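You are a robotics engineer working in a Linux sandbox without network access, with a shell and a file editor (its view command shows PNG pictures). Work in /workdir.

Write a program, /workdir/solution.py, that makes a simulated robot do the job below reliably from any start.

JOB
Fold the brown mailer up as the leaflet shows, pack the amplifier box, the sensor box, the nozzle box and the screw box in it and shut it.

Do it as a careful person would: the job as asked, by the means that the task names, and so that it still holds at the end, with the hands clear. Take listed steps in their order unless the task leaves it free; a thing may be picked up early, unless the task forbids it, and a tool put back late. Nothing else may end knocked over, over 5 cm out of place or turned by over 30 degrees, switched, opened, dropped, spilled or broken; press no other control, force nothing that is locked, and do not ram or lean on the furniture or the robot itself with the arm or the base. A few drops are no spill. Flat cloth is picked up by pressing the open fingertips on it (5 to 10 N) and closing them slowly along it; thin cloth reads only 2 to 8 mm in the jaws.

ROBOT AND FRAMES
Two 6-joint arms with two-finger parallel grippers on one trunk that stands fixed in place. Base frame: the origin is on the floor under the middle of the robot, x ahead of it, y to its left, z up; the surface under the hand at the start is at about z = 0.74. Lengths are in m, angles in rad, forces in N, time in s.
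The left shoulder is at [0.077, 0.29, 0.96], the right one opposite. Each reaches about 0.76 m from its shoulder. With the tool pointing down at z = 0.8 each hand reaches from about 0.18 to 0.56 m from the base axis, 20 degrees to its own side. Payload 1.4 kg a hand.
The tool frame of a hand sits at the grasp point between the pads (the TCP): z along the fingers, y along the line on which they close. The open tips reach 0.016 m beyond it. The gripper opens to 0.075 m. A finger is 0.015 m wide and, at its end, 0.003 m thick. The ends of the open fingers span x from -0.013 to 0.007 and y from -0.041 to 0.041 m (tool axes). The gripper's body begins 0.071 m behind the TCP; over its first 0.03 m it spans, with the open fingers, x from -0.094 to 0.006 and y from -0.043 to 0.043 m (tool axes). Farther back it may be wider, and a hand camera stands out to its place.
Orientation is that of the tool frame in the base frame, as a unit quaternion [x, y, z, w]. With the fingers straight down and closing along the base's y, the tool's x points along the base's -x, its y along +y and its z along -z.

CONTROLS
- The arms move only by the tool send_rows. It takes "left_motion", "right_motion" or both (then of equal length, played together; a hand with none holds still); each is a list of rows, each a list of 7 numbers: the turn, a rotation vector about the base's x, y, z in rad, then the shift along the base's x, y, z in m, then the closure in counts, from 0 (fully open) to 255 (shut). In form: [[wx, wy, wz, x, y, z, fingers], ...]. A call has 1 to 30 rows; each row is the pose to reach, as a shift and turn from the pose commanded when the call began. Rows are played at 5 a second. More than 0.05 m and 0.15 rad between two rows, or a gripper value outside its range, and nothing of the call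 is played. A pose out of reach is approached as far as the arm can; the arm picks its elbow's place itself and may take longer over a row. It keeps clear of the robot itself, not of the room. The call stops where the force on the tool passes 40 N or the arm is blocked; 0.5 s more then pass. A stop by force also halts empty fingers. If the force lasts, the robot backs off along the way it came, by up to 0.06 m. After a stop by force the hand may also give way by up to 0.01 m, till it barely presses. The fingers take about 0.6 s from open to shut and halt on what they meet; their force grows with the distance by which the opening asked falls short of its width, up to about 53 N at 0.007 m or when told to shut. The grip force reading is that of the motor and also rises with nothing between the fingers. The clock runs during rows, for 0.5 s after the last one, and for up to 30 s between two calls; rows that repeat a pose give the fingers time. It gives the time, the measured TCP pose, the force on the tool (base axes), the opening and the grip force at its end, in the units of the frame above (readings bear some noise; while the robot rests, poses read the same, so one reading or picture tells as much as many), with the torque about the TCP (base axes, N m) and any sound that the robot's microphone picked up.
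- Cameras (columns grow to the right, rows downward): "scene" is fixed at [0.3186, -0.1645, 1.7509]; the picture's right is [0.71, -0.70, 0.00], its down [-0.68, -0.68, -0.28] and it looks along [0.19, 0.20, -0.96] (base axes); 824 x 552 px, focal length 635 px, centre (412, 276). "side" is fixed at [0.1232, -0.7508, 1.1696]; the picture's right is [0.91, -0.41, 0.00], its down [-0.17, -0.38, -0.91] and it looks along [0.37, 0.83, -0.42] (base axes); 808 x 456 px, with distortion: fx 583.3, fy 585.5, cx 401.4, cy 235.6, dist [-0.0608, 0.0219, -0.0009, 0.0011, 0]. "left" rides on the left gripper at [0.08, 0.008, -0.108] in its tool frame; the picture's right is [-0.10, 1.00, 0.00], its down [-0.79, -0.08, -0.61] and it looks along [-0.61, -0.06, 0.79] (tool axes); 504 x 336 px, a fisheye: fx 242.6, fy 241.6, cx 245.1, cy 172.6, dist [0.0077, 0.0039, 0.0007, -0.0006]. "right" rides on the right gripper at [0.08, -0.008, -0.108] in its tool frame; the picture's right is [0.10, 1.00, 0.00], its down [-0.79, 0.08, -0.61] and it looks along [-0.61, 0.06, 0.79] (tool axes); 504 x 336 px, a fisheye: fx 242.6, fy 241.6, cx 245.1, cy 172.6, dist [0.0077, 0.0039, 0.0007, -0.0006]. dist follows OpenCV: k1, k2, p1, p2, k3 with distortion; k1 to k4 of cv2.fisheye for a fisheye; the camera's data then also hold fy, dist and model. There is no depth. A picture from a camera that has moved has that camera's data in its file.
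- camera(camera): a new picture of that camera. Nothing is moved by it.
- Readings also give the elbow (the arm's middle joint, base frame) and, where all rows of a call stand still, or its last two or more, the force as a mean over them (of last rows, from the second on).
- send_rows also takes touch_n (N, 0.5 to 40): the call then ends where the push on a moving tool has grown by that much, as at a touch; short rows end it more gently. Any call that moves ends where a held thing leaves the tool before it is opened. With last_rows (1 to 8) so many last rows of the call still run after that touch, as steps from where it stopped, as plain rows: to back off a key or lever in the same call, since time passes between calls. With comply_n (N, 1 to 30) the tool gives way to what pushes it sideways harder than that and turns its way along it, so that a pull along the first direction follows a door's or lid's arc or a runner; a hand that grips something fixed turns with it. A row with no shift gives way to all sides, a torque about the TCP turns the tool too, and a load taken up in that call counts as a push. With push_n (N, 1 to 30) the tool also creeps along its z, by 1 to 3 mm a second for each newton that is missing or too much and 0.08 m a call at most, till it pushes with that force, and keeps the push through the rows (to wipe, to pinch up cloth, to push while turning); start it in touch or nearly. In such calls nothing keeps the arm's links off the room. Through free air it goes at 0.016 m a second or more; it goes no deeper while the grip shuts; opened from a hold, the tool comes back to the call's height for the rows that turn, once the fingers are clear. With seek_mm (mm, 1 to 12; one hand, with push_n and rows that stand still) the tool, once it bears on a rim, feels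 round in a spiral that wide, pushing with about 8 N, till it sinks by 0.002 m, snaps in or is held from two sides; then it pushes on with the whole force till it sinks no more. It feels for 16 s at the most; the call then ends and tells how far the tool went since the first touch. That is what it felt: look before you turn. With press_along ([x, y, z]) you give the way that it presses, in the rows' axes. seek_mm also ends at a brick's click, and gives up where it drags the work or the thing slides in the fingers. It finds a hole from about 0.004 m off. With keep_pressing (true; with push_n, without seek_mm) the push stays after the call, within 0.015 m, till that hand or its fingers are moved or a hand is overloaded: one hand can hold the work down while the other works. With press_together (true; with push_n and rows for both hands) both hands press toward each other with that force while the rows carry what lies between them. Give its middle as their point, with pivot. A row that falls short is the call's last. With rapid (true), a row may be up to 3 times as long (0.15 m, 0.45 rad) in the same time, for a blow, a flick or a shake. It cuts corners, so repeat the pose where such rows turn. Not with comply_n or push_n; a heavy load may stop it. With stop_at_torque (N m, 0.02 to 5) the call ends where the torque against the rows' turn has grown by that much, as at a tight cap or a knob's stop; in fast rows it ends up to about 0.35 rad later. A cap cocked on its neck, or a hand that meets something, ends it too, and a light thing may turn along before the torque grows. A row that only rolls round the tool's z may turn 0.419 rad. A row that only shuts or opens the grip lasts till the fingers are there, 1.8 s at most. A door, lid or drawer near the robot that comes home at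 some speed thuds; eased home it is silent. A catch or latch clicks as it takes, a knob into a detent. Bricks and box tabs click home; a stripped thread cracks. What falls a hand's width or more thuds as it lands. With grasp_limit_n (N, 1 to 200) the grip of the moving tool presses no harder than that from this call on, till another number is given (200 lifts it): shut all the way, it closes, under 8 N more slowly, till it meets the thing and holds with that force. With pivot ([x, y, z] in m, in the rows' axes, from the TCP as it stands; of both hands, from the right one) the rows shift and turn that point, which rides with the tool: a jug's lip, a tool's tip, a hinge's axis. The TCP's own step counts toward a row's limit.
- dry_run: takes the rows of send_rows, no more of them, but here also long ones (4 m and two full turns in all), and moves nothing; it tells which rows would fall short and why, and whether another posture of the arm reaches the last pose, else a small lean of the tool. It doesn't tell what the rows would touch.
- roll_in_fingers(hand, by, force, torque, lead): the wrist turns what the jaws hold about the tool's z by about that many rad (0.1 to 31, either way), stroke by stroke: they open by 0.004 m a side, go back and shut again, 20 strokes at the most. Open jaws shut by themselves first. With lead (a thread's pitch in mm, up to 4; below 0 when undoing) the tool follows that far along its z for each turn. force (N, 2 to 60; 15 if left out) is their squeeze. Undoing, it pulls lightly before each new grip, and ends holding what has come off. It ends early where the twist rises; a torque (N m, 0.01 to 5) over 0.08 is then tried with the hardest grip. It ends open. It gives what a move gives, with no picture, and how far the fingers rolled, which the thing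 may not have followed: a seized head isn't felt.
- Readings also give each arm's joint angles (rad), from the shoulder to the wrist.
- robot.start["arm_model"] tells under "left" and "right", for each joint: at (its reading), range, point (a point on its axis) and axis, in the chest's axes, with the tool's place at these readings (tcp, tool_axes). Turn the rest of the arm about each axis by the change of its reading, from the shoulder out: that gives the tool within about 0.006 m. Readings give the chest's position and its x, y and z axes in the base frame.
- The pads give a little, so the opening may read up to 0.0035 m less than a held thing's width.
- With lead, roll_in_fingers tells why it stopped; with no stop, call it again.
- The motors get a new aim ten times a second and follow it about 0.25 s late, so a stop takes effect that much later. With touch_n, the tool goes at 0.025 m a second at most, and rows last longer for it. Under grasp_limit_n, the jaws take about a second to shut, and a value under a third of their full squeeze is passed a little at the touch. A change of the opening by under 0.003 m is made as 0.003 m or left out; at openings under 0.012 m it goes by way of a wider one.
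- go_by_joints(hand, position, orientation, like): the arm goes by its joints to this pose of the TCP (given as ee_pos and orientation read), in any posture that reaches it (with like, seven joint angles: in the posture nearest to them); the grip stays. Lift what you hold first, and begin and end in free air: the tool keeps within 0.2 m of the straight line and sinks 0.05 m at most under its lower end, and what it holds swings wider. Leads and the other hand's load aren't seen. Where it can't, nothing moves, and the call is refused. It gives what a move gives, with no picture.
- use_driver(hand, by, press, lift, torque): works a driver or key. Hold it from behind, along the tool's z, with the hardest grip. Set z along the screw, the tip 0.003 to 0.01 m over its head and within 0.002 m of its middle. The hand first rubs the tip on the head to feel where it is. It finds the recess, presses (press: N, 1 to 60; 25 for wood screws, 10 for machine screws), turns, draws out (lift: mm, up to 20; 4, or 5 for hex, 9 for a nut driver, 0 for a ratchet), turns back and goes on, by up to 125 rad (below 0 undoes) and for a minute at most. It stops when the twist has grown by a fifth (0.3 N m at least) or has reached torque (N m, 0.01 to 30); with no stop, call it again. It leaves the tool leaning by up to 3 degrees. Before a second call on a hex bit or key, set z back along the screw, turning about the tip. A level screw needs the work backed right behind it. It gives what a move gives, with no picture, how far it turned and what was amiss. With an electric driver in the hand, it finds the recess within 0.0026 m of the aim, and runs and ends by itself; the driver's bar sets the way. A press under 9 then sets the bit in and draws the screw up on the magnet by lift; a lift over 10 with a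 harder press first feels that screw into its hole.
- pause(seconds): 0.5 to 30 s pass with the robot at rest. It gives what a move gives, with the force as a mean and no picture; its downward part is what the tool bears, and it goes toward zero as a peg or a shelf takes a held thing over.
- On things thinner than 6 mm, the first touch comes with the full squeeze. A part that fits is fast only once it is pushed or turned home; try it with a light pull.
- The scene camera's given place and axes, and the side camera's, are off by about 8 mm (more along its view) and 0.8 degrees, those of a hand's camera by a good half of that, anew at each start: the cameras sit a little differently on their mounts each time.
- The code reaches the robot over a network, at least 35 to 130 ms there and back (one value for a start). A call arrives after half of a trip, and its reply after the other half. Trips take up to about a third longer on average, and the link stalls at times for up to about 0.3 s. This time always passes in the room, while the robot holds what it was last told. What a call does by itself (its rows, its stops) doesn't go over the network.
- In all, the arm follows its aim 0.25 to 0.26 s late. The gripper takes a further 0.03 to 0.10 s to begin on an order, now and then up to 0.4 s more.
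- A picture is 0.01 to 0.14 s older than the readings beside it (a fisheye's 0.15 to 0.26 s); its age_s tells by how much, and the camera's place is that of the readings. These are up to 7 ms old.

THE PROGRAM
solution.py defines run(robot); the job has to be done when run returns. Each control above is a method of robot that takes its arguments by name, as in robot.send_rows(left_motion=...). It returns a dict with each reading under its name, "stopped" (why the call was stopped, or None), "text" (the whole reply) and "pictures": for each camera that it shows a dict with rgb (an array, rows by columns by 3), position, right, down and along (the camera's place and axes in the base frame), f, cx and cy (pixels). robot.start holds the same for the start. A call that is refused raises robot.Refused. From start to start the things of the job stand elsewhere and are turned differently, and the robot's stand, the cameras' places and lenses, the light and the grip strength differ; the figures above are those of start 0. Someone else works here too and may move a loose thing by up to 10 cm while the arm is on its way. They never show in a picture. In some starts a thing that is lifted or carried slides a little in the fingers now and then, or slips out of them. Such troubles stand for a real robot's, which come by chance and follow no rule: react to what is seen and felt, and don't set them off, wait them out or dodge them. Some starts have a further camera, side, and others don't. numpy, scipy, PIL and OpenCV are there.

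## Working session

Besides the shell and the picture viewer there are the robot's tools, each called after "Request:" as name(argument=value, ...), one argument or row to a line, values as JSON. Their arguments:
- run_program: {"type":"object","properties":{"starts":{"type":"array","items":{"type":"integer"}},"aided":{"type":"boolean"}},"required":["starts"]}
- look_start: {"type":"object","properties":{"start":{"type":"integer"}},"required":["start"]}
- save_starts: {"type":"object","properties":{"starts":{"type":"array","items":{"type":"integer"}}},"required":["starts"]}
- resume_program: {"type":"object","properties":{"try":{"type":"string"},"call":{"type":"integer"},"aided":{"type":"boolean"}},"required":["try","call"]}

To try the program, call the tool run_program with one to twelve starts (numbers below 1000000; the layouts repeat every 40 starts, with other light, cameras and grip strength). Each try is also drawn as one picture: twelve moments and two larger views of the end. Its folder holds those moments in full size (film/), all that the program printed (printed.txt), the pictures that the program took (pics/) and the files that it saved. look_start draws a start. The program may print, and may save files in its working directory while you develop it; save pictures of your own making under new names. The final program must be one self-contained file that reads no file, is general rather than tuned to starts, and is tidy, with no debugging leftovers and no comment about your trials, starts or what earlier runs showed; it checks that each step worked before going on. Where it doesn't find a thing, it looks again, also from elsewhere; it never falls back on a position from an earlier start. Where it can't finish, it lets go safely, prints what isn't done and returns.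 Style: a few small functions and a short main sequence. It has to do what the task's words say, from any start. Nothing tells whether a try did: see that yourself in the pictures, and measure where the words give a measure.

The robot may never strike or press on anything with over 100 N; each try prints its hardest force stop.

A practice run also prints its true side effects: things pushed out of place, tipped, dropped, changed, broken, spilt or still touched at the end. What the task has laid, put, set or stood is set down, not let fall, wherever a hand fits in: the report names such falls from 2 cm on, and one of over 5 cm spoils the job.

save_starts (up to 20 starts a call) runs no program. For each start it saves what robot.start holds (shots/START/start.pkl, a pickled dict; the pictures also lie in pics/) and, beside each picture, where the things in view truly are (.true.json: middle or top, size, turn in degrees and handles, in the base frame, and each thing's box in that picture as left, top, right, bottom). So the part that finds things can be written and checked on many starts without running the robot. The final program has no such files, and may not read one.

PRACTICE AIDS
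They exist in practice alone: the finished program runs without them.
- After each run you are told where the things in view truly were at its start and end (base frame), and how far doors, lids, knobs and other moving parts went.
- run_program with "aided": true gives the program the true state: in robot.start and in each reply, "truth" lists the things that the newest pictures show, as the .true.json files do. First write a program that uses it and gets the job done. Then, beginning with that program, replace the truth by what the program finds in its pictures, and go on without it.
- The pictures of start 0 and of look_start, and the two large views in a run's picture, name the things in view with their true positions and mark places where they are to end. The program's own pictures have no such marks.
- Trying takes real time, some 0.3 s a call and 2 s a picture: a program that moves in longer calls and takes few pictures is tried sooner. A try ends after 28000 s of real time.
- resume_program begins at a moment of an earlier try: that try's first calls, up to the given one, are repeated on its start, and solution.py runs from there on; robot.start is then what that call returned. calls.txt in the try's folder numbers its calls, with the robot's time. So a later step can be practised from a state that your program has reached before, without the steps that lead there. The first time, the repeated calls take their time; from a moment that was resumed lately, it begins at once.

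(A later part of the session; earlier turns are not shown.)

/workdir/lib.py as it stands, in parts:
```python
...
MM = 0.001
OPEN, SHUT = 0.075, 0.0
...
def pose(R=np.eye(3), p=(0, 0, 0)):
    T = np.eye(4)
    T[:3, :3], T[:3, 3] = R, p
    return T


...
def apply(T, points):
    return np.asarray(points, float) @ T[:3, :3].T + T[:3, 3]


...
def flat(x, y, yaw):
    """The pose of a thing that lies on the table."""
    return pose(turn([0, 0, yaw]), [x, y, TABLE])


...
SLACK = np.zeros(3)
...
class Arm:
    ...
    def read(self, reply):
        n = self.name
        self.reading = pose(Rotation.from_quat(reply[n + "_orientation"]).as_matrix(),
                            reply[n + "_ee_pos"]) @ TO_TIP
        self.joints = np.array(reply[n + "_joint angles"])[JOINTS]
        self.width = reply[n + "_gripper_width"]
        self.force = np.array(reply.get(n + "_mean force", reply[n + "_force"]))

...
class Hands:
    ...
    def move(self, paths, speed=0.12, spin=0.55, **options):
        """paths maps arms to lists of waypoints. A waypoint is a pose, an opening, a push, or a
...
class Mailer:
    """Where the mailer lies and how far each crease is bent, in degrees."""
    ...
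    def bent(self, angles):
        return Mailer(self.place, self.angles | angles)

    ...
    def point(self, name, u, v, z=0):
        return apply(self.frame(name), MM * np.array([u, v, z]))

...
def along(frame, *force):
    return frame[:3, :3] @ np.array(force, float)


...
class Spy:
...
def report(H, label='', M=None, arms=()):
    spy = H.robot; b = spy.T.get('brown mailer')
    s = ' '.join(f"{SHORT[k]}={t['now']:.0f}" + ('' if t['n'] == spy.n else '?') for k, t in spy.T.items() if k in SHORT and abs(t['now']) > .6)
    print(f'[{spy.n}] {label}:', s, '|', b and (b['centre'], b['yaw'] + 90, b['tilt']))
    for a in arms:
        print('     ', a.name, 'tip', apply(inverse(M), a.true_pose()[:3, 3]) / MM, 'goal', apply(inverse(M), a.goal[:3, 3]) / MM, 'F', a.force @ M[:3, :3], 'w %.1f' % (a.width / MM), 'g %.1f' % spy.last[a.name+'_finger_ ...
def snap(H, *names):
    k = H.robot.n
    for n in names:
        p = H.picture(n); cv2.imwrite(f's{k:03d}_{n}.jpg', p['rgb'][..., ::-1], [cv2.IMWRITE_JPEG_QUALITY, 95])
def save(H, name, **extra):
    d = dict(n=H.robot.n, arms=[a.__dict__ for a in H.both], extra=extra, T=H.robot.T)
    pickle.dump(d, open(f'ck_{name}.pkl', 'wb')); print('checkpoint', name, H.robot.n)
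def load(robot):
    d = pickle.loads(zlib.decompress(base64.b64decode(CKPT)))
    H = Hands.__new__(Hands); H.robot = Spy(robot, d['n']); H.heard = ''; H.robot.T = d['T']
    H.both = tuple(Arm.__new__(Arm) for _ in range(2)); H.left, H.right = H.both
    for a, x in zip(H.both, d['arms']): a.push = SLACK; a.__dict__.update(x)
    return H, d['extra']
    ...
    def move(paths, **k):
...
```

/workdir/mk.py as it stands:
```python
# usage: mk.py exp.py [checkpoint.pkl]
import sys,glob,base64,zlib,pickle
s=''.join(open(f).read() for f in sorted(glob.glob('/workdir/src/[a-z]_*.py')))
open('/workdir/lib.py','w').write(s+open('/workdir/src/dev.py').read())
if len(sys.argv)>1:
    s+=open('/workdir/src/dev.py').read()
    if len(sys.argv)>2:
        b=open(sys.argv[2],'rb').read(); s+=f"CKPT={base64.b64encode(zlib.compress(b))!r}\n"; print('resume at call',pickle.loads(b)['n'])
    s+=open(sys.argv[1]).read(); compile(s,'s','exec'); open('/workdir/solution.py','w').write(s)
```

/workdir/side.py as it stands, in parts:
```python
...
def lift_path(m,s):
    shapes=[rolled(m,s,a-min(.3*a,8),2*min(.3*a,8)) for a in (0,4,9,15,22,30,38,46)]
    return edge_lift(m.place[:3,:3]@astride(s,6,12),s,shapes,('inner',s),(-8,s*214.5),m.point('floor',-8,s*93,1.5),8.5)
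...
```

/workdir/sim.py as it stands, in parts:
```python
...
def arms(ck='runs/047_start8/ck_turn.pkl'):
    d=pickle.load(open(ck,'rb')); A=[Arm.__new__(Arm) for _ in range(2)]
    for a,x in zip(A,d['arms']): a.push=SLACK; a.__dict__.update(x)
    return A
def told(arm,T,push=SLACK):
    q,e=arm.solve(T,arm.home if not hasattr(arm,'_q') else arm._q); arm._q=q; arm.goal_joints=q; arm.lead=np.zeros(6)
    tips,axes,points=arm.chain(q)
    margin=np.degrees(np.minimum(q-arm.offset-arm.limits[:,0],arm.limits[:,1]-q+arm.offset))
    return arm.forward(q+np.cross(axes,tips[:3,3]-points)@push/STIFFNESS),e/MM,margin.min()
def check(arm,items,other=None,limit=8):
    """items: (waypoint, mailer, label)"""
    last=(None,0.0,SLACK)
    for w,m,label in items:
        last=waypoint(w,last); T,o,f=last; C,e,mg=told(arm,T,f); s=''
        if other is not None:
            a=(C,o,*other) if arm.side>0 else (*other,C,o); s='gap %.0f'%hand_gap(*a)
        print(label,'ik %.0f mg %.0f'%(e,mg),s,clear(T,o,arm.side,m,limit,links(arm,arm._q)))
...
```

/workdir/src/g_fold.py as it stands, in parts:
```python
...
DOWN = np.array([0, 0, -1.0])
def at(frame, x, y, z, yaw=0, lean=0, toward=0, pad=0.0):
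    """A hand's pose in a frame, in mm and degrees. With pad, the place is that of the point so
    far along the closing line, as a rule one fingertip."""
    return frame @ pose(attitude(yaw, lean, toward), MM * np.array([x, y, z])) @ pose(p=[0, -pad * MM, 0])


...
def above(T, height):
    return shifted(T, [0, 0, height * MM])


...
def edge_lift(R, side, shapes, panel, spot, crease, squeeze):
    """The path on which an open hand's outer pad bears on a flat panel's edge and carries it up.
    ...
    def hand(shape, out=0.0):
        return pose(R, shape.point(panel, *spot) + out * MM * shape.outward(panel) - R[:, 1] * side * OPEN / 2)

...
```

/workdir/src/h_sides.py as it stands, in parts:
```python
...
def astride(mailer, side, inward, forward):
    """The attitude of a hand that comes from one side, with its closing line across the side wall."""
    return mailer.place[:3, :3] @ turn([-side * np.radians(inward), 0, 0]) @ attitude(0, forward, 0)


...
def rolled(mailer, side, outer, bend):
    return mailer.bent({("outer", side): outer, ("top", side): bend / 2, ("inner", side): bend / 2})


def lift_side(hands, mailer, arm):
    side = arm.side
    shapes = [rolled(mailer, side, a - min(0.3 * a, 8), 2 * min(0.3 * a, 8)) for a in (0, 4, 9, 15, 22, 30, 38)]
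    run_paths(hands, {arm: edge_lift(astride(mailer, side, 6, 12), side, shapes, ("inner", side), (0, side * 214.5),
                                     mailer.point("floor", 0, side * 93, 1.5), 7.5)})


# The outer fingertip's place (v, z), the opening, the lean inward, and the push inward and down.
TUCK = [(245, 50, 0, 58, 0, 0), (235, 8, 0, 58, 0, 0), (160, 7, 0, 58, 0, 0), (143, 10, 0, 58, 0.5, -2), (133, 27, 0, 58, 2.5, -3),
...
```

View /workdir/v/m.png

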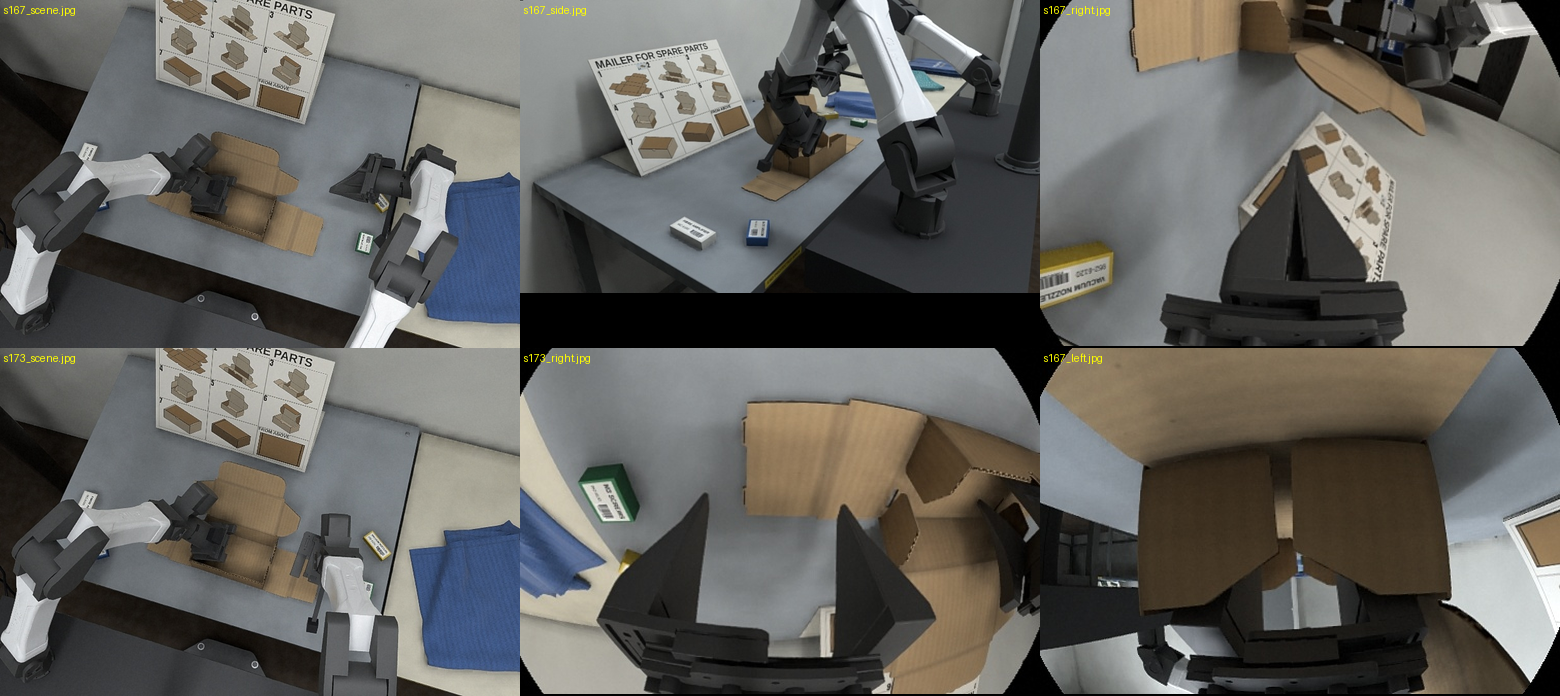

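View /workdir/runs/067_start8/film.png

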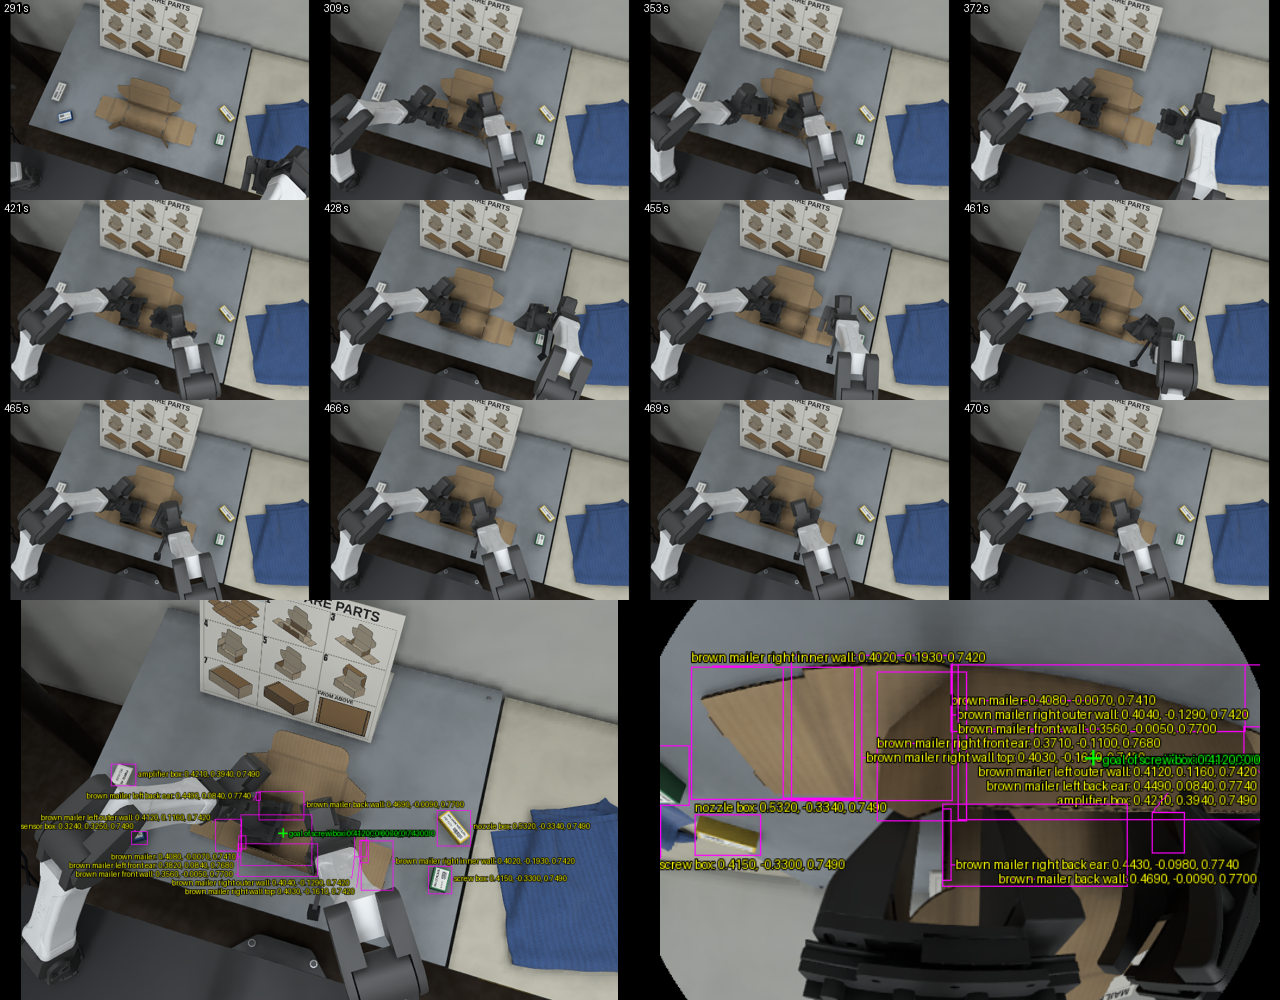

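```bash
cd /workdir && cat side.py | head -40; awk '/^def run\(robot\)/{f=1} f' runs/052_start8/solution.py; cat runs/052_start8/printed.txt | cut -c1-250 | head -20; cat t.py
```

```text
def astride(side, inward, forward):
    return turn([-side*np.radians(inward),0,0]) @ attitude(0,forward,0)
def rolled(m,s,outer,bend):
    return m.bent({('outer',s):outer,('top',s):bend/2,('inner',s):bend/2})
def edge_lift(R, side, shapes, panel, spot, crease, squeeze):
    def hand(shape, out=0.0):
        return pose(R, shape.point(panel, *spot) + out * MM * shape.outward(panel) - R[:, 1] * side * OPEN / 2)
    first, inward = shapes[0], -shapes[0].outward(panel)
    path = [(above(hand(first, 7), 50), OPEN), *landing(hand(first, 7)), 3 * DOWN,
            (hand(first), 0.6 * squeeze * inward + 3 * DOWN), (hand(first, -2), squeeze * inward + 2 * DOWN)]
    path += [(hand(shape, -2), squeeze * unit((crease - shape.point(panel, *spot)) * [1, 1, 0.6])) for shape in shapes[1:]]
    return path + [SLACK, hand(shapes[3], 25)]
def lift_path(m,s):
    shapes=[rolled(m,s,a-min(.3*a,8),2*min(.3*a,8)) for a in (0,4,9,15,22,30,38,46)]
    return edge_lift(m.place[:3,:3]@astride(s,6,12),s,shapes,('inner',s),(-8,s*214.5),m.point('floor',-8,s*93,1.5),8.5)
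def tuck_path(m,s,u=0):
    W=m.place
    def hand(outer,bend,r,opening,inward,f_in=0,f_down=0,forward=25):
        R=W[:3,:3]@astride(s,inward,forward); sh=rolled(m,s,outer,bend)
        p=sh.point(('inner',s),u,s*(158.1+r))
        return pose(R,p+R[:,1]*s*opening*MM/2),opening*MM,along(W,0,-s*f_in,-f_down)
    A=[(10,0,90,0,55,0,0,10),(2,0,70,0,58,0,0,10),(2,0,35,0,58,0,0,10),(20,10,35,0,58,.5,-1.5,15),(45,15,38,0,55,1.5,-1.2,20),(70,20,40,30,50,2,0),(88,30,40,55,50,3.5,1),(90,65,42,60,42,3,4),(90,90,42,56,26,1.5,4.5),(90,120,42,46,6,1,4.5),(90,145,42,35,3,1.5,3.5),(90,165,42,22,3,2,2),(90,180,42,5,3,2,2)]
    return [hand(*a) for a in A],[a[:2] for a in A]
def holder(m,s): return pose(m.place[:3,:3]@astride(-s,21,25),m.point('floor',-4,0,4))
def brace_path(m,s):
    hand=lambda z: at(m.place,0,-s*82,z+4.6,-86*s,50,94*s)
    return [(hand(110),OPEN),hand(72),hand(66),hand(61),6*DOWN,(hand(57),.055,9*DOWN),(hand(51),.038,11*DOWN),(hand(46),.024,12*DOWN)]
def tuck2(m,s,u=-6):
    W=m.place
    def hand(outer,bend,r,opening,inward,f_in=0,f_down=0,forward=40):
        R=W[:3,:3]@astride(s,inward,forward); sh=rolled(m,s,outer,bend)
        p=sh.point(('inner',s),u,s*(158.1+r))
        return pose(R,p+R[:,1]*s*opening*MM/2),opening*MM,along(W,0,-s*f_in,-f_down)
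    A=[(40,50,50,70,45),(56,80,42,65,40),(75,80,42,62,35,1.5,1.5),(90,85,42,58,28,2,3),(90,100,42,54,18,1.5,4),(90,120,42,46,6,1,4.5),(90,145,42,35,3,1.5,3.5),(90,165,42,22,3,2,2),(90,180,42,5,3,2,2)]
    return [hand(*a) for a in A],[a[:2] for a in A]
def run(robot):
    H,X=load(robot); L,R=H.both; cam=X['cam']; m=Mailer(X['M'],{'front':60,'back':64,'lid':10}); W=m.place
    for arm in H.both[:1]:
        s=arm.side; hold=H.other(arm); T=holder(m,s)
        H.move({hold:[(above(T,110),SHUT),above(T,30)]},speed=.2); H.move({hold:[above(T,20),*landing(T),15*DOWN+along(W,0,4*s,0)]},speed=.08)
        P=lift_path(m,s)
        run_paths(H,{arm:P[:10]}); H.move({arm:P[10:-2]},speed=.1); snap(H,'side','scene'); report(H,'lifted',W,H.both)
        H.move({arm:P[-2:]},speed=.1); snap(H,'side','scene'); report(H,'let go',W)
        P=tuck_path(m,s)[0]
        H.move({arm:P[:3]},speed=.1); save(H,'under',M=m.place,cam=cam)
        for i,j in ((3,7),(7,9),(9,11),(11,13)):
            H.move({arm:P[i:j]},speed=.08); snap(H,'side','scene',arm.name); report(H,'tuck%d'%j,W,[arm])
        H.move({arm:[SLACK,.04,above(arm.goal,90)],hold:[SLACK,SLACK,above(T,110)]},speed=.1)
    park(H); m=truth(H); report(H,'sides')
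    save(H,'sides',M=m.place,cam=cam)
[155] lifted: Lfe=78 Lt=45 Li=19 Lo=21 F=60 Lbe=76 B=64 Rfe=78 Lw=1 lid=10? Rbe=77 | ([0.399, -0.003, 0.741], -3.0, 0)
      left tip [-10.5 120.8  82. ] goal [ -8.  139.6  89.2] F [-0.4  2.1 -3.3] w 75.0 g 0.0 rot 3.0
      right tip [-8.5 -1.5  1.6] goal [-4.  0.  4.] F [-0.2 -3.8 18.1] w 0.0 g 37.6 rot 0.5
[158] let go: Lfe=78 Lt=18 Li=4 Lo=4 F=60 Lbe=76 B=64 Rfe=78 Lw=1? lid=10? Rbe=77 | ([0.399, -0.003, 0.741], -3.0, 0)
checkpoint under 159
[163] tuck7: Lfe=85 Lt=36 Li=12 Lo=82 F=60 Lbe=85 B=64 Rfe=78 Lw=1 lid=10? Rbe=77 | ([0.399, -0.003, 0.741], -3.0, 0)
      left tip [-4.5 86.4 84.9] goal [ 0.  93.9 81.1] F [-3.5  1.2  3.6] w 54.8 g 0.2 rot 1.9
[167] tuck9: Lfe=111 Lt=56 Li=27 Lo=98 F=60 Lbe=113 B=64 Rfe=78 Lw=1 lid=10? Rbe=77 | ([0.399, -0.003, 0.741], -3.0, 0)
      left tip [-4.4 69.4 49.8] goal [ 0.  71.6 53.6] F [-1.5  1.6  1.9] w 55.0 g 0.1 rot 1.2
[171] tuck11: Lfe=111 Lt=26 Li=77 Lo=101 F=61 Lbe=118 B=64 Rfe=78 Lw=1 lid=10? Rbe=77 | ([0.399, -0.003, 0.741], -3.0, 0)
      left tip [-4.  67.8 47. ] goal [-0.  78.9 27.2] F [-7.6  6.8 14.9] w 38.0 g 13.0 rot 3.1
[175] tuck13: Lfe=108 Lt=10 Li=96 Lo=100 F=60 Lbe=114 B=63 Rfe=78 Lw=1 lid=10? Rbe=77 | ([0.399, -0.003, 0.741], -3.0, 0)
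      left tip [-2.7 72.3 47.1] goal [ 0.  87.4 17.5] F [-9.5  6.  25.9] w 33.2 g 50.5 rot 4.2
[179] sides: Lfe=78 Lt=18 Li=64 Lo=56 F=61? Lbe=76? B=65? Rfe=78 Lw=1? Ro=1 lid=10? Rbe=77? | ([0.396, -0.009, 0.741], -4.0, 0)
checkpoint sides 179
from sim import *
L,R=arms()
m=Mailer(flat(.406,0,0),{'front':91,'back':91,'lid':-22}|{(e,s):88 for e in ('front ear','back ear') for s in (1,-1)})
T=at(m.place,0,-24,4,90,40,90); C=told(R,T,15*DOWN)[0]; check(R,[((T,.045),m,'hold')])
S=[(15,20,10)]*3+[(15,20,10),(35,20,10),(60,20,10),(90,20,10),(90,35,10),(90,55,10),(90,80,8),(90,90,25),(90,90,47),(90,90,72),(90,90,90)]
check(L,[(w,m.bent({('outer',1):a,('top',1):b,('inner',1):c}),str((a,b,c))) for w,(a,b,c) in zip(tuck_path(m,1),S)],(C,.045))
for wall,end,yaw,lean in (("front", -1, 90, 40), ("back", 1, 0, 60)):
    check(L,[(touch(m.bent({wall:a}),wall,(92*end,70),attitude(-yaw,lean,-90),f),m.bent({wall:min(max(a,75),91)}),wall) for a,f in ((45,0),(75,0),(94,4))],(C,.045))
```

```bash
cd /workdir && python3 - <<'E'
import re
s=open('src/g_fold.py').read()
s=s.replace('def edge_lift(R, side, shapes, panel, spot, crease, squeeze):','def edge_lift(R, side, shapes, panel, spot, crease, squeeze, opening=OPEN):')
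s=s.replace('- R[:, 1] * side * OPEN / 2)','- R[:, 1] * side * opening / 2)').replace('path = [(above(hand(first, 7), 50), OPEN)','path = [(above(hand(first, 7), 50), opening)')
open('src/g_fold.py','w').write(s)
s=open('src/h_sides.py').read()
a=s.index('def lift_side'); b=s.index('# The outer fingertip')
s=s[:a]+'''def lift_path(mailer, side):
    shapes = [rolled(mailer, side, a - min(0.3 * a, 8), 2 * min(0.3 * a, 8)) for a in (0, 4, 9, 15, 22, 30, 38, 46)]
    return edge_lift(astride(mailer, side, 9, 16), side, shapes, ("inner", side), (-8, side * 214.5),
                     mailer.point("floor", -8, side * 93, 1.5), 8.5, 0.045)


'''+s[b:]
open('src/h_sides.py','w').write(s)
E
python3 mk.py
cat > t.py <<'E'
from sim import *
L,R=arms('runs/067_start8/ck_raised.pkl')
m=Mailer(flat(.406,0,0),{'front':91,'back':91,'lid':-22}|{(e,s):88 for e in ('front ear','back ear') for s in (1,-1)})
C=told(L,at(m.place,0,24,4,-90,40,-90),15*DOWN)[0]
check(R,[(w,m,str(i)) for i,w in enumerate(lift_path(m,-1))][:1]+[(w,m,str(i)) for i,w in enumerate(lift_path(m,-1))][6:],(C,.04))
E
python3 t.py
cat > exp.py <<'E'
def run(robot):
    H,X=load(robot); L,R=H.both; cam=X['cam']; m=Mailer(X['M']); W=m.place
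    P=lift_path(m,-1)
    H.move({R:P[:1]},speed=.2)
    for i,j in ((1,8),(8,10),(10,12),(12,17)):
        H.move({R:P[i:j]},speed=.07); snap(H,'scene','right'); report(H,'lift%d'%j,W,[R])
    H.move({R:P[17:]},speed=.1); snap(H,'scene','right'); report(H,'let go',W,[R])
    save(H,'lifted',M=m.place,cam=cam)
E
python3 mk.py exp.py runs/067_start8/ck_raised.pkl
```

```text
0 ik 0 mg 55 gap 66 {}
6 ik 0 mg 52 gap 81 {'Ri': '2f+0', 'table': '-2f-0'}
7 ik 0 mg 52 gap 86 {'Ri': '2f+0', 'table': '-2f-0'}
8 ik 0 mg 53 gap 73 {'Ri': '-1f-0', 'table': '-2f-0'}
9 ik 0 mg 53 gap 65 {'Rt': '6f+0', 'Ri': '-2f-0', 'table': '-2f-0'}
10 ik 0 mg 53 gap 62 {'Ri': '3f-0', 'table': '7f-0'}
11 ik 0 mg 54 gap 58 {}
12 ik 0 mg 54 gap 53 {}
13 ik 0 mg 56 gap 47 {}
14 ik 0 mg 57 gap 41 {}
15 ik 0 mg 59 gap 39 {}
16 ik 0 mg 58 gap 35 {}
17 ik 0 mg 58 gap 43 {}
18 ik 0 mg 54 gap 72 {}
resume at call 171
```

Request:
resume_program(
  try="067_start8",
  call=171,
  aided=true,
)

```text
start 8: the program ran to its end; ended at 458 s after 16 calls; force stops 0; side effects: parcel is still touched; picture: runs/068_start8/film.png
truly, at the start (base frame, m): brown mailer middle [0.401, 0.007, 0.741], turned -88.0 degrees; amplifier box middle [0.462, 0.265, 0.749], turned 133.0 degrees; brown mailer inside top [0.405, 0.007, 0.743], turned -88.0 degrees; sensor box middle [0.324, 0.325, 0.749], turned 123.0 degrees; nozzle box middle [0.532, -0.334, 0.749], turned -128.0 degrees; screw box middle [0.513, -0.239, 0.749], turned -66.0 degrees; brown mailer left front ear middle [0.315, 0.118, 0.741], turned to -0.0 degrees (shut 90.0, open 0.0); brown mailer left wall top middle [0.396, 0.162, 0.741], turned to 0.0 degrees (shut 90.0, open 0.0); brown mailer left inner wall middle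 [0.395, 0.194, 0.741], turned to 0.0 degrees (shut 90.0, open 0.0); brown mailer left outer wall middle [0.397, 0.13, 0.741], turned to -0.0 degrees (shut 90.0, open 0.0); brown mailer front wall middle [0.318, 0.005, 0.741], turned to 0.0 degrees (shut 90.0, open 0.0); brown mailer left back ear middle [0.479, 0.123, 0.741], turned to 0.0 degrees (shut 90.0, open 0.0); brown mailer back wall middle [0.484, 0.01, 0.741], turned to -0.0 degrees (shut 90.0, open 0.0); blue t-shirt middle [0.478, -0.602, 0.73], its own corners (two of the hem, then the upper outer ends) [[0.555, -0.418, 0.722], [0.627, -0.493, 0.722], [0.454, -0.602, 0.733], [0.508, -0.618, 0.729]], the middle of its top edge [0.684, -0.715, 0.732], 29% lying open; brown mailer right front ear middle [0.322, -0.109, 0.741], turned to -0.0 degrees (shut 90.0, open 0.0); brown mailer left lid wing middle [0.562, 0.115, 0.741], turned to 0.0 degrees (shut 90.0, open 0.0)
truly, at the end (base frame, m): brown mailer middle [0.407, -0.007, 0.741], turned -92.0 degrees; amplifier box middle [0.421, 0.394, 0.749], turned 179.0 degrees; brown mailer inside top [0.411, -0.007, 0.743], turned -92.0 degrees; sensor box middle [0.324, 0.325, 0.749], turned 123.0 degrees; nozzle box middle [0.532, -0.334, 0.749], turned -128.0 degrees; screw box middle [0.415, -0.33, 0.749], turned -1.0 degrees; brown mailer left front ear middle [0.382, 0.084, 0.768], turned to 90.8 degrees (shut 90.0, open 0.0); brown mailer left back ear middle [0.44, 0.083, 0.768], turned to 86.3 degrees (shut 90.0, open 0.0); brown mailer right inner wall middle [0.4, -0.193, 0.745], turned to -1.2 degrees (shut 90.0, open 0.0); brown mailer back wall middle [0.46, -0.009, 0.771], turned to 92.5 degrees (shut 90.0, open 0.0); brown mailer front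 wall middle [0.355, -0.005, 0.77], turned to 92.5 degrees (shut 90.0, open 0.0); brown mailer left outer wall middle [0.413, 0.115, 0.742], turned to 0.2 degrees (shut 90.0, open 0.0); brown mailer right wall top middle [0.401, -0.162, 0.742], turned to 6.7 degrees (shut 90.0, open 0.0); brown mailer right outer wall middle [0.402, -0.129, 0.741], turned to 0.0 degrees (shut 90.0, open 0.0); brown mailer left wall top middle [0.414, 0.148, 0.742], turned to -0.2 degrees (shut 90.0, open 0.0); brown mailer lid middle [0.477, -0.01, 0.849], turned to -22.7 degrees (shut 90.0, open 0.0)
truly, parts that move: brown mailer left front ear turns from 90 (shut) to 0 (open) degrees: -0 at the start, -41.1 to 152.2 on the way, 90.8 at the end; brown mailer left wall top turns from 90 (shut) to 0 (open) degrees: 0 at the start, -0.2 to 0 on the way, -0.2 at the end; brown mailer left inner wall turns from 90 (shut) to 0 (open) degrees: 0 at the start, 0 to 0.1 on the way, 0.1 at the end; brown mailer left outer wall turns from 90 (shut) to 0 (open) degrees: -0 at the start, -0 to 0.6 on the way, 0.2 at the end; brown mailer front wall turns from 90 (shut) to 0 (open) degrees: 0 at the start, 0 to 96 on the way, 92.5 at the end; brown mailer left back ear turns from 90 (shut) to 0 (open) degrees: 0 at the start, -43.8 to 145 on the way, 86.3 at the end; brown mailer back wall turns from 90 (shut) to 0 (open) degrees: -0 at the start, -0 to 95.4 on the way, 92.5 at the end; brown mailer right front ear turns from 90 (shut) to 0 (open) degrees: -0 at the start, -41.1 to 154 on the way, 92 at the end
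[175] lift8: Lfe=91 F=92 Lbe=86 B=92 Rfe=92 lid=-23? Rbe=88? flap=-1? | ([0.407, -0.007, 0.741], -2.0, 0)
      right tip [ -11.2 -200.3    1.7] goal [  -8.  -199.3    3.5] F [ 1.  -0.8  6.7] w 44.9 g 0.2 rot 0.4
[178] lift10: Lfe=91 F=92 Lbe=86 B=92 Rfe=92 lid=-23? Rbe=88 flap=-1? | ([0.407, -0.007, 0.741], -2.0, 0)
      right tip [ -11.6 -186.4    3. ] goal [  -8.  -190.3    3.5] F [ 0.3 -7.4  2.6] w 45.8 g 3.5 rot 1.3
[181] lift12: Lfe=91 F=92 Lbe=86 B=92 Rfe=92 Ri=5 Rt=5 Ro=3 lid=-23? Rbe=88 flap=-1? | ([0.407, -0.007, 0.741], -2.0, 0)
      right tip [ -11.4 -184.7   20.3] goal [  -8. -189.   22.] F [-1.5 -7.3 -3.2] w 45.6 g 2.8 rot 1.0
[184] lift17: Lfe=91 F=92 Lbe=86 B=92 Rfe=92 Ri=5? Rt=7 lid=-23? Rbe=88 flap=-1? | ([0.407, -0.007, 0.741], -2.0, 0)
      right tip [ -11.8 -127.3   85.9] goal [  -8.  -154.7   88.8] F [-0.4 -1.3 -2.3] w 44.9 g 0.1 rot 5.6
[187] let go: Lfe=91 F=92 Lbe=86 B=92 Rfe=92? Ri=-1 Rt=7 lid=-23 Rbe=88? flap=-1? | ([0.407, -0.007, 0.741], -2.0, 0)
      right tip [  -8.9 -212.3   42.1] goal [  -8.  -211.9   43.1] F [0.5 1.6 2.8] w 44.9 g 0.0 rot 0.5
checkpoint lifted 187
```

```bash
cd /workdir && python3 - <<'E'
s=open('src/h_sides.py').read()
a=s.index('# The outer fingertip')
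s=s[:a]+'''# The outer fingertip's place (v, z), the opening, the lean inward and forward, and the push inward and down.
HOOK = [(240, 45, 0, 58, 5, 0, 0), (232, 14, 0, 58, 5, 0, 0), (230, 9, 0, 58, 5, 0, 0), (228, 5, 0, 58, 5, 0, 0),
        (225, 2, 0, 58, 5, 0, 1), (200, 2, 0, 58, 5, 1, 1), (185, 7, 0, 58, 5, 1, 0), (160, 8, 0, 58, 10, 1, 0),
        (143, 12, 0, 58, 10, 1, -2), (133, 27, 0, 58, 14, 2.5, -3), (117, 38, 0, 58, 18, 4, -2), (95, 40, 0, 58, 22, 7, 0)]
TUCK = [(95, 40, 55, 58, 26, 9, 2), (95, 40, 52, 45, 26, 8, 4), (95, 40, 46, 30, 26, 6, 6), (95, 32, 42, 20, 26, 4, 6),
        (95, 26, 35, 12, 26, 3, 5), (95, 22, 22, 5, 26, 3, 4), (95, 20, 8, 3, 26, 2, 4)]


def side_path(mailer, side, rows):
    path = []
    for v, z, opening, lean, forward, inward, down in rows:
        R = astride(mailer, side, lean, forward)
        outer_tip = apply(mailer.place, MM * np.array([0, side * v, z]))
        path.append((pose(R, outer_tip - R[:, 1] * side * opening * MM / 2), opening * MM,
                     along(mailer.place, 0, -side * inward, -down)))
    return path
'''
open('src/h_sides.py','w').write(s)
E
python3 mk.py
cat > t.py <<'E'
from sim import *
L,R=arms('runs/067_start8/ck_raised.pkl')
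m=Mailer(flat(.406,0,0),{'front':91,'back':91,'lid':-22}|{(e,s):88 for e in ('front ear','back ear') for s in (1,-1)})
C=told(L,at(m.place,0,24,4,-90,40,-90),15*DOWN)[0]
S=[(0,7,0)]*6+[(5,10,0),(10,10,0),(17,10,0),(35,10,0),(60,10,0),(90,10,0),(90,45,10),(90,62,10),(90,85,8),(90,90,25),(90,90,47),(90,90,72),(90,90,90)]
check(R,[(w,m.bent({('outer',-1):a,('top',-1):b,('inner',-1):c}),str((a,b,c))) for w,(a,b,c) in zip(side_path(m,-1,HOOK+TUCK),S)][4:],(C,.04))
E
python3 t.py
cat > exp.py <<'E'
def run(robot):
    H,X=load(robot); L,R=H.both; cam=X['cam']; m=Mailer(X['M']); W=m.place
    P=side_path(m,-1,HOOK)
    H.move({R:P[:1]},speed=.2); H.move({R:P[1:]},speed=.07); snap(H,'scene','right'); report(H,'hooked',W,[R])
    save(H,'up',M=m.place,cam=cam)
    P=side_path(m,-1,TUCK)
    for i,j in ((0,1),(1,3),(3,5),(5,6),(6,7)):
        H.move({R:P[i:j]},speed=.06); snap(H,'scene','right'); report(H,'tuck%d'%j,W,[R])
    save(H,'pinched',M=m.place,cam=cam)
    H.move({R:[SLACK,.04]}); snap(H,'scene','right'); report(H,'open',W,[R])
E
python3 mk.py exp.py runs/068_start8/ck_lifted.pkl
```

```text
(0, 7, 0) ik 0 mg 29 gap 182 {'table': '0f-0'}
(0, 7, 0) ik 0 mg 29 gap 163 {'Ri': '-3f-0', 'table': '0f-0'}
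(5, 10, 0) ik 0 mg 29 gap 150 {'Ri': '-4f+0', 'table': '5f-0'}
(10, 10, 0) ik 0 mg 30 gap 132 {'Ro': '6f+0', 'Rt': '3f+0', 'Ri': '-5f-2', 'table': '6f-0'}
(17, 10, 0) ik 0 mg 30 gap 114 {'Ro': '-2f+0', 'Rt': '-3f+0', 'Ri': '-5f-3'}
(35, 10, 0) ik 0 mg 32 gap 97 {'Ro': '-2f+0', 'Rt': '-2f+0', 'Ri': '-7f+3'}
(60, 10, 0) ik 0 mg 36 gap 84 {'Ro': '0f+0', 'Rt': '3f+0', 'Ri': '6f+0'}
(90, 10, 0) ik 0 mg 40 gap 66 {'Rfe': '-0f+0', 'Rbe': '2f+0', 'Ro': '-1f+0'}
(90, 45, 10) ik 0 mg 36 gap 34 {'Rfe': '1f-0', 'Rbe': '2f-0', 'Ro': '1f-0', 'Ri': '2f+0'}
(90, 62, 10) ik 0 mg 39 gap 31 {'Rfe': '1f-0', 'Rbe': '1f-0', 'Ro': '1f-0', 'Ri': '1f+0'}
(90, 85, 8) ik 0 mg 46 gap 27 {'Rfe': '0f-0', 'Rbe': '2f-0', 'Ro': '1f-0', 'Ri': '1f+0'}
(90, 90, 25) ik 0 mg 51 gap 25 {'Rfe': '1f-0', 'Rbe': '2f-0', 'Ro': '1f-0', 'Ri': '0f+0'}
(90, 90, 47) ik 0 mg 55 gap 22 {'Rfe': '1f-0', 'Rbe': '2f-0', 'Ro': '0f-0', 'Rt': '7f-0', 'Ri': '-1f+0'}
(90, 90, 72) ik 0 mg 58 gap 21 {'Rfe': '1f-0', 'Rbe': '2f-0', 'Ro': '0f-0', 'Rt': '4f-0', 'Ri': '0f+0'}
(90, 90, 90) ik 0 mg 58 gap 22 {'Rfe': '1f+1', 'Rbe': '2f+0', 'Ro': '0f-0', 'Rt': '-4f+1', 'Ri': '-4f+1'}
resume at call 187
```

Request:
resume_program(
  try="068_start8",
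  call=187,
  aided=true,
)

```text
start 8: the program ran to its end; ended at 474 s after 22 calls; force stops 0; side effects: parcel is still touched; parcel right front ear is still touched; parcel right back ear is still touched; picture: runs/069_start8/film.png
truly, at the start (base frame, m): brown mailer middle [0.401, 0.007, 0.741], turned -88.0 degrees; amplifier box middle [0.462, 0.265, 0.749], turned 133.0 degrees; brown mailer inside top [0.405, 0.007, 0.743], turned -88.0 degrees; sensor box middle [0.324, 0.325, 0.749], turned 123.0 degrees; nozzle box middle [0.532, -0.334, 0.749], turned -128.0 degrees; screw box middle [0.513, -0.239, 0.749], turned -66.0 degrees; brown mailer left front ear middle [0.315, 0.118, 0.741], turned to -0.0 degrees (shut 90.0, open 0.0); brown mailer left wall top middle [0.396, 0.162, 0.741], turned to 0.0 degrees (shut 90.0, open 0.0); brown mailer left inner wall middle [0.395, 0.194, 0.741], turned to 0.0 degrees (shut 90.0, open 0.0); brown mailer left outer wall middle [0.397, 0.13, 0.741], turned to -0.0 degrees (shut 90.0, open 0.0); brown mailer front wall middle [0.318, 0.005, 0.741], turned to 0.0 degrees (shut 90.0, open 0.0); brown mailer left back ear middle [0.479, 0.123, 0.741], turned to 0.0 degrees (shut 90.0, open 0.0); brown mailer back wall middle [0.484, 0.01, 0.741], turned to -0.0 degrees (shut 90.0, open 0.0); blue t-shirt middle [0.478, -0.602, 0.73], its own corners (two of the hem, then the upper outer ends) [[0.555, -0.418, 0.722], [0.627, -0.493, 0.722], [0.454, -0.602, 0.733], [0.508, -0.618, 0.729]], the middle of its top edge [0.684, -0.715, 0.732], 29% lying open; brown mailer right front ear middle [0.322, -0.109, 0.741], turned to -0.0 degrees (shut 90.0, open 0.0); brown mailer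 left lid wing middle [0.562, 0.115, 0.741], turned to 0.0 degrees (shut 90.0, open 0.0)
truly, at the end (base frame, m): brown mailer middle [0.408, -0.007, 0.741], turned -92.0 degrees; amplifier box middle [0.421, 0.394, 0.749], turned 179.0 degrees; brown mailer inside top [0.412, -0.007, 0.743], turned -92.0 degrees; sensor box middle [0.324, 0.325, 0.749], turned 123.0 degrees; nozzle box middle [0.532, -0.334, 0.749], turned -128.0 degrees; screw box middle [0.416, -0.313, 0.749], turned -2.0 degrees; brown mailer right front ear middle [0.369, -0.111, 0.768], turned to 48.7 degrees (shut 90.0, open 0.0); brown mailer right back ear middle [0.436, -0.11, 0.768], turned to 59.0 degrees (shut 90.0, open 0.0); brown mailer right outer wall middle [0.403, -0.129, 0.742], turned to 0.0 degrees (shut 90.0, open 0.0); brown mailer left front ear middle [0.382, 0.084, 0.768], turned to 90.8 degrees (shut 90.0, open 0.0); brown mailer left back ear middle [0.44, 0.083, 0.768], turned to 86.3 degrees (shut 90.0, open 0.0); brown mailer back wall middle [0.46, -0.009, 0.771], turned to 92.5 degrees (shut 90.0, open 0.0); brown mailer front wall middle [0.355, -0.005, 0.77], turned to 92.5 degrees (shut 90.0, open 0.0); brown mailer right wall top middle [0.401, -0.161, 0.742], turned to 6.0 degrees (shut 90.0, open 0.0); brown mailer left outer wall middle [0.413, 0.116, 0.742], turned to 0.2 degrees (shut 90.0, open 0.0); brown mailer right inner wall middle [0.4, -0.193, 0.745], turned to -1.2 degrees (shut 90.0, open 0.0)
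truly, parts that move: brown mailer left front ear turns from 90 (shut) to 0 (open) degrees: -0 at the start, -0 to 90.8 on the way, 90.8 at the end; brown mailer left wall top turns from 90 (shut) to 0 (open) degrees: 0 at the start, -0.2 to 0 on the way, -0.2 at the end; brown mailer left inner wall turns from 90 (shut) to 0 (open) degrees: 0 at the start, 0 to 0 on the way, 0 at the end; brown mailer left outer wall turns from 90 (shut) to 0 (open) degrees: -0 at the start, -0 to 0.2 on the way, 0.2 at the end; brown mailer front wall turns from 90 (shut) to 0 (open) degrees: 0 at the start, 0 to 92.5 on the way, 92.5 at the end; brown mailer left back ear turns from 90 (shut) to 0 (open) degrees: 0 at the start, 0 to 86.3 on the way, 86.3 at the end; brown mailer back wall turns from 90 (shut) to 0 (open) degrees: -0 at the start, -0 to 92.5 on the way, 92.5 at the end; brown mailer right front ear turns from 90 (shut) to 0 (open) degrees: -0 at the start, -0 to 93.4 on the way, 48.7 at the end
[191] hooked: Lfe=91 F=92 Lbe=86 B=92 Rfe=92 Ri=-1? Rt=6 lid=-23? Rbe=88 flap=-1? | ([0.408, -0.007, 0.741], -2.0, 0)
      right tip [-10.  -80.1  49.7] goal [  0. -95.  40.] F [ 0.2 -1.9  0.4] w 0.0 g 37.4 rot 4.4
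checkpoint up 191
[194] tuck1: Lfe=91 F=91 Lbe=86 B=92 Rfe=93 Ri=-1? Rt=6 lid=-23? Rbe=88 flap=-1? | ([0.408, -0.007, 0.741], -2.0, 0)
      right tip [-12.7 -62.8  71.9] goal [  0.  -80.4  63.3] F [ 4.   0.  -3.5] w 55.2 g 0.0 rot 5.3
[197] tuck3: Lfe=91 F=92 Lbe=86 B=92 Rfe=93 Ri=-1? Rt=6 lid=-23? Rbe=88 flap=-1? | ([0.408, -0.007, 0.741], -2.0, 0)
      right tip [-11.2 -56.2  54.7] goal [  0.  -75.1  51.5] F [-0.1 -0.2 -0.2] w 44.7 g 0.0 rot 4.8
[200] tuck5: Lfe=91 F=92 Lbe=86 B=92 Rfe=92 Ri=-1? Rt=6 lid=-23? Rbe=88 flap=-1? | ([0.408, -0.007, 0.741], -2.0, 0)
      right tip [ -0.7 -57.5  34.2] goal [  0.  -77.9  29.6] F [-2.  -1.   4.1] w 34.9 g 0.1 rot 4.3
[203] tuck6: Lfe=91 F=92 Lbe=86 B=92 Rfe=92 Ri=-1? Rt=6 lid=-23? Rbe=88 flap=-1? | ([0.408, -0.007, 0.741], -2.0, 0)
      right tip [ -0.1 -61.8  25.7] goal [  0. -84.  23.] F [-2.7 -3.3  2.2] w 21.4 g 0.0 rot 4.7
[206] tuck7: Lfe=91 F=92 Lbe=86 B=92 Rfe=74 Ri=-1? Rt=6 lid=-23? Rbe=88 flap=-1? | ([0.408, -0.007, 0.741], -2.0, 0)
      right tip [ -1.2 -77.3  18.2] goal [  0.  -91.   20.2] F [-0.5  1.1  2. ] w 6.9 g 0.1 rot 2.7
checkpoint pinched 206
[209] open: Lfe=91 F=92 Lbe=86 B=92 Rfe=49 Ri=-1 Rt=6 lid=-23? Rbe=59 flap=-1? | ([0.408, -0.007, 0.741], -2.0, 0)
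      right tip [  0.6 -86.2  17.9] goal [  0.  -91.   20.2] F [-0.3  1.1 -0.3] w 39.9 g 0.1 rot 0.6
```

```bash
cd /workdir && python3 - <<'E'
s=open('src/h_sides.py').read()
s=s.replace('''def lift_path(mailer, side):
    shapes = [rolled(mailer, side, a - min(0.3 * a, 8), 2 * min(0.3 * a, 8)) for a in (0, 4, 9, 15, 22, 30, 38, 46)]''','''def lift_path(mailer, side, top, squeeze):
    shapes = [rolled(mailer, side, a - min(0.3 * a, 8), 2 * min(0.3 * a, 8)) for a in (0, 4, 9, 15, 22, 30, 38, 46) if a <= top]''').replace('8.5, 0.045)','squeeze, 0.045)')
a=s.index('HOOK = '); b=s.index('        (143, 12')
s=s[:a]+'''HOOK = [(240, 45, 0, 52, 5, 0, 0), (232, 14, 0, 52, 5, 0, 0), (226, 8, 0, 52, 5, 0, 0), (220, 5, 0, 52, 5, 0, 0),
        (195, 5, 0, 54, 5, 0, 0), (160, 8, 0, 58, 10, 1, 0),
'''+s[b:]
open('src/h_sides.py','w').write(s)
E
cat > exp.py <<'E'
def run(robot):
    H,X=load(robot); L,R=H.both; cam=X['cam']; m=Mailer(X['M']); W=m.place
    H.move({L:[along(W,0,-4,-17)]})
    for top,C in ((38,10.5),(46,9)):
        P=lift_path(m,-1,top,C)
        H.move({R:P[:1]},speed=.2)
        H.move({R:P[1:-2]},speed=.07); snap(H,'scene','right'); report(H,'lift',W,H.both)
        H.move({R:P[-2:]},speed=.1); snap(H,'scene','right'); report(H,'let go',W)
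    save(H,'lifted',M=m.place,cam=cam)
    P=side_path(m,-1,HOOK)
    H.move({R:P[:1]},speed=.2); H.move({R:P[1:]},speed=.07); snap(H,'scene','right'); report(H,'hooked',W,[R])
    save(H,'up',M=m.place,cam=cam)
    P=side_path(m,-1,TUCK)
    for i,j in ((0,1),(1,3),(3,5),(5,6),(6,7)):
        H.move({R:P[i:j]},speed=.06); snap(H,'scene','right'); report(H,'tuck%d'%j,W,[R])
    save(H,'pinched',M=m.place,cam=cam)
    H.move({R:[SLACK,.04]}); snap(H,'scene','right'); report(H,'open',W,[R])
E
python3 mk.py exp.py runs/067_start8/ck_raised.pkl
```

```text
resume at call 171
```

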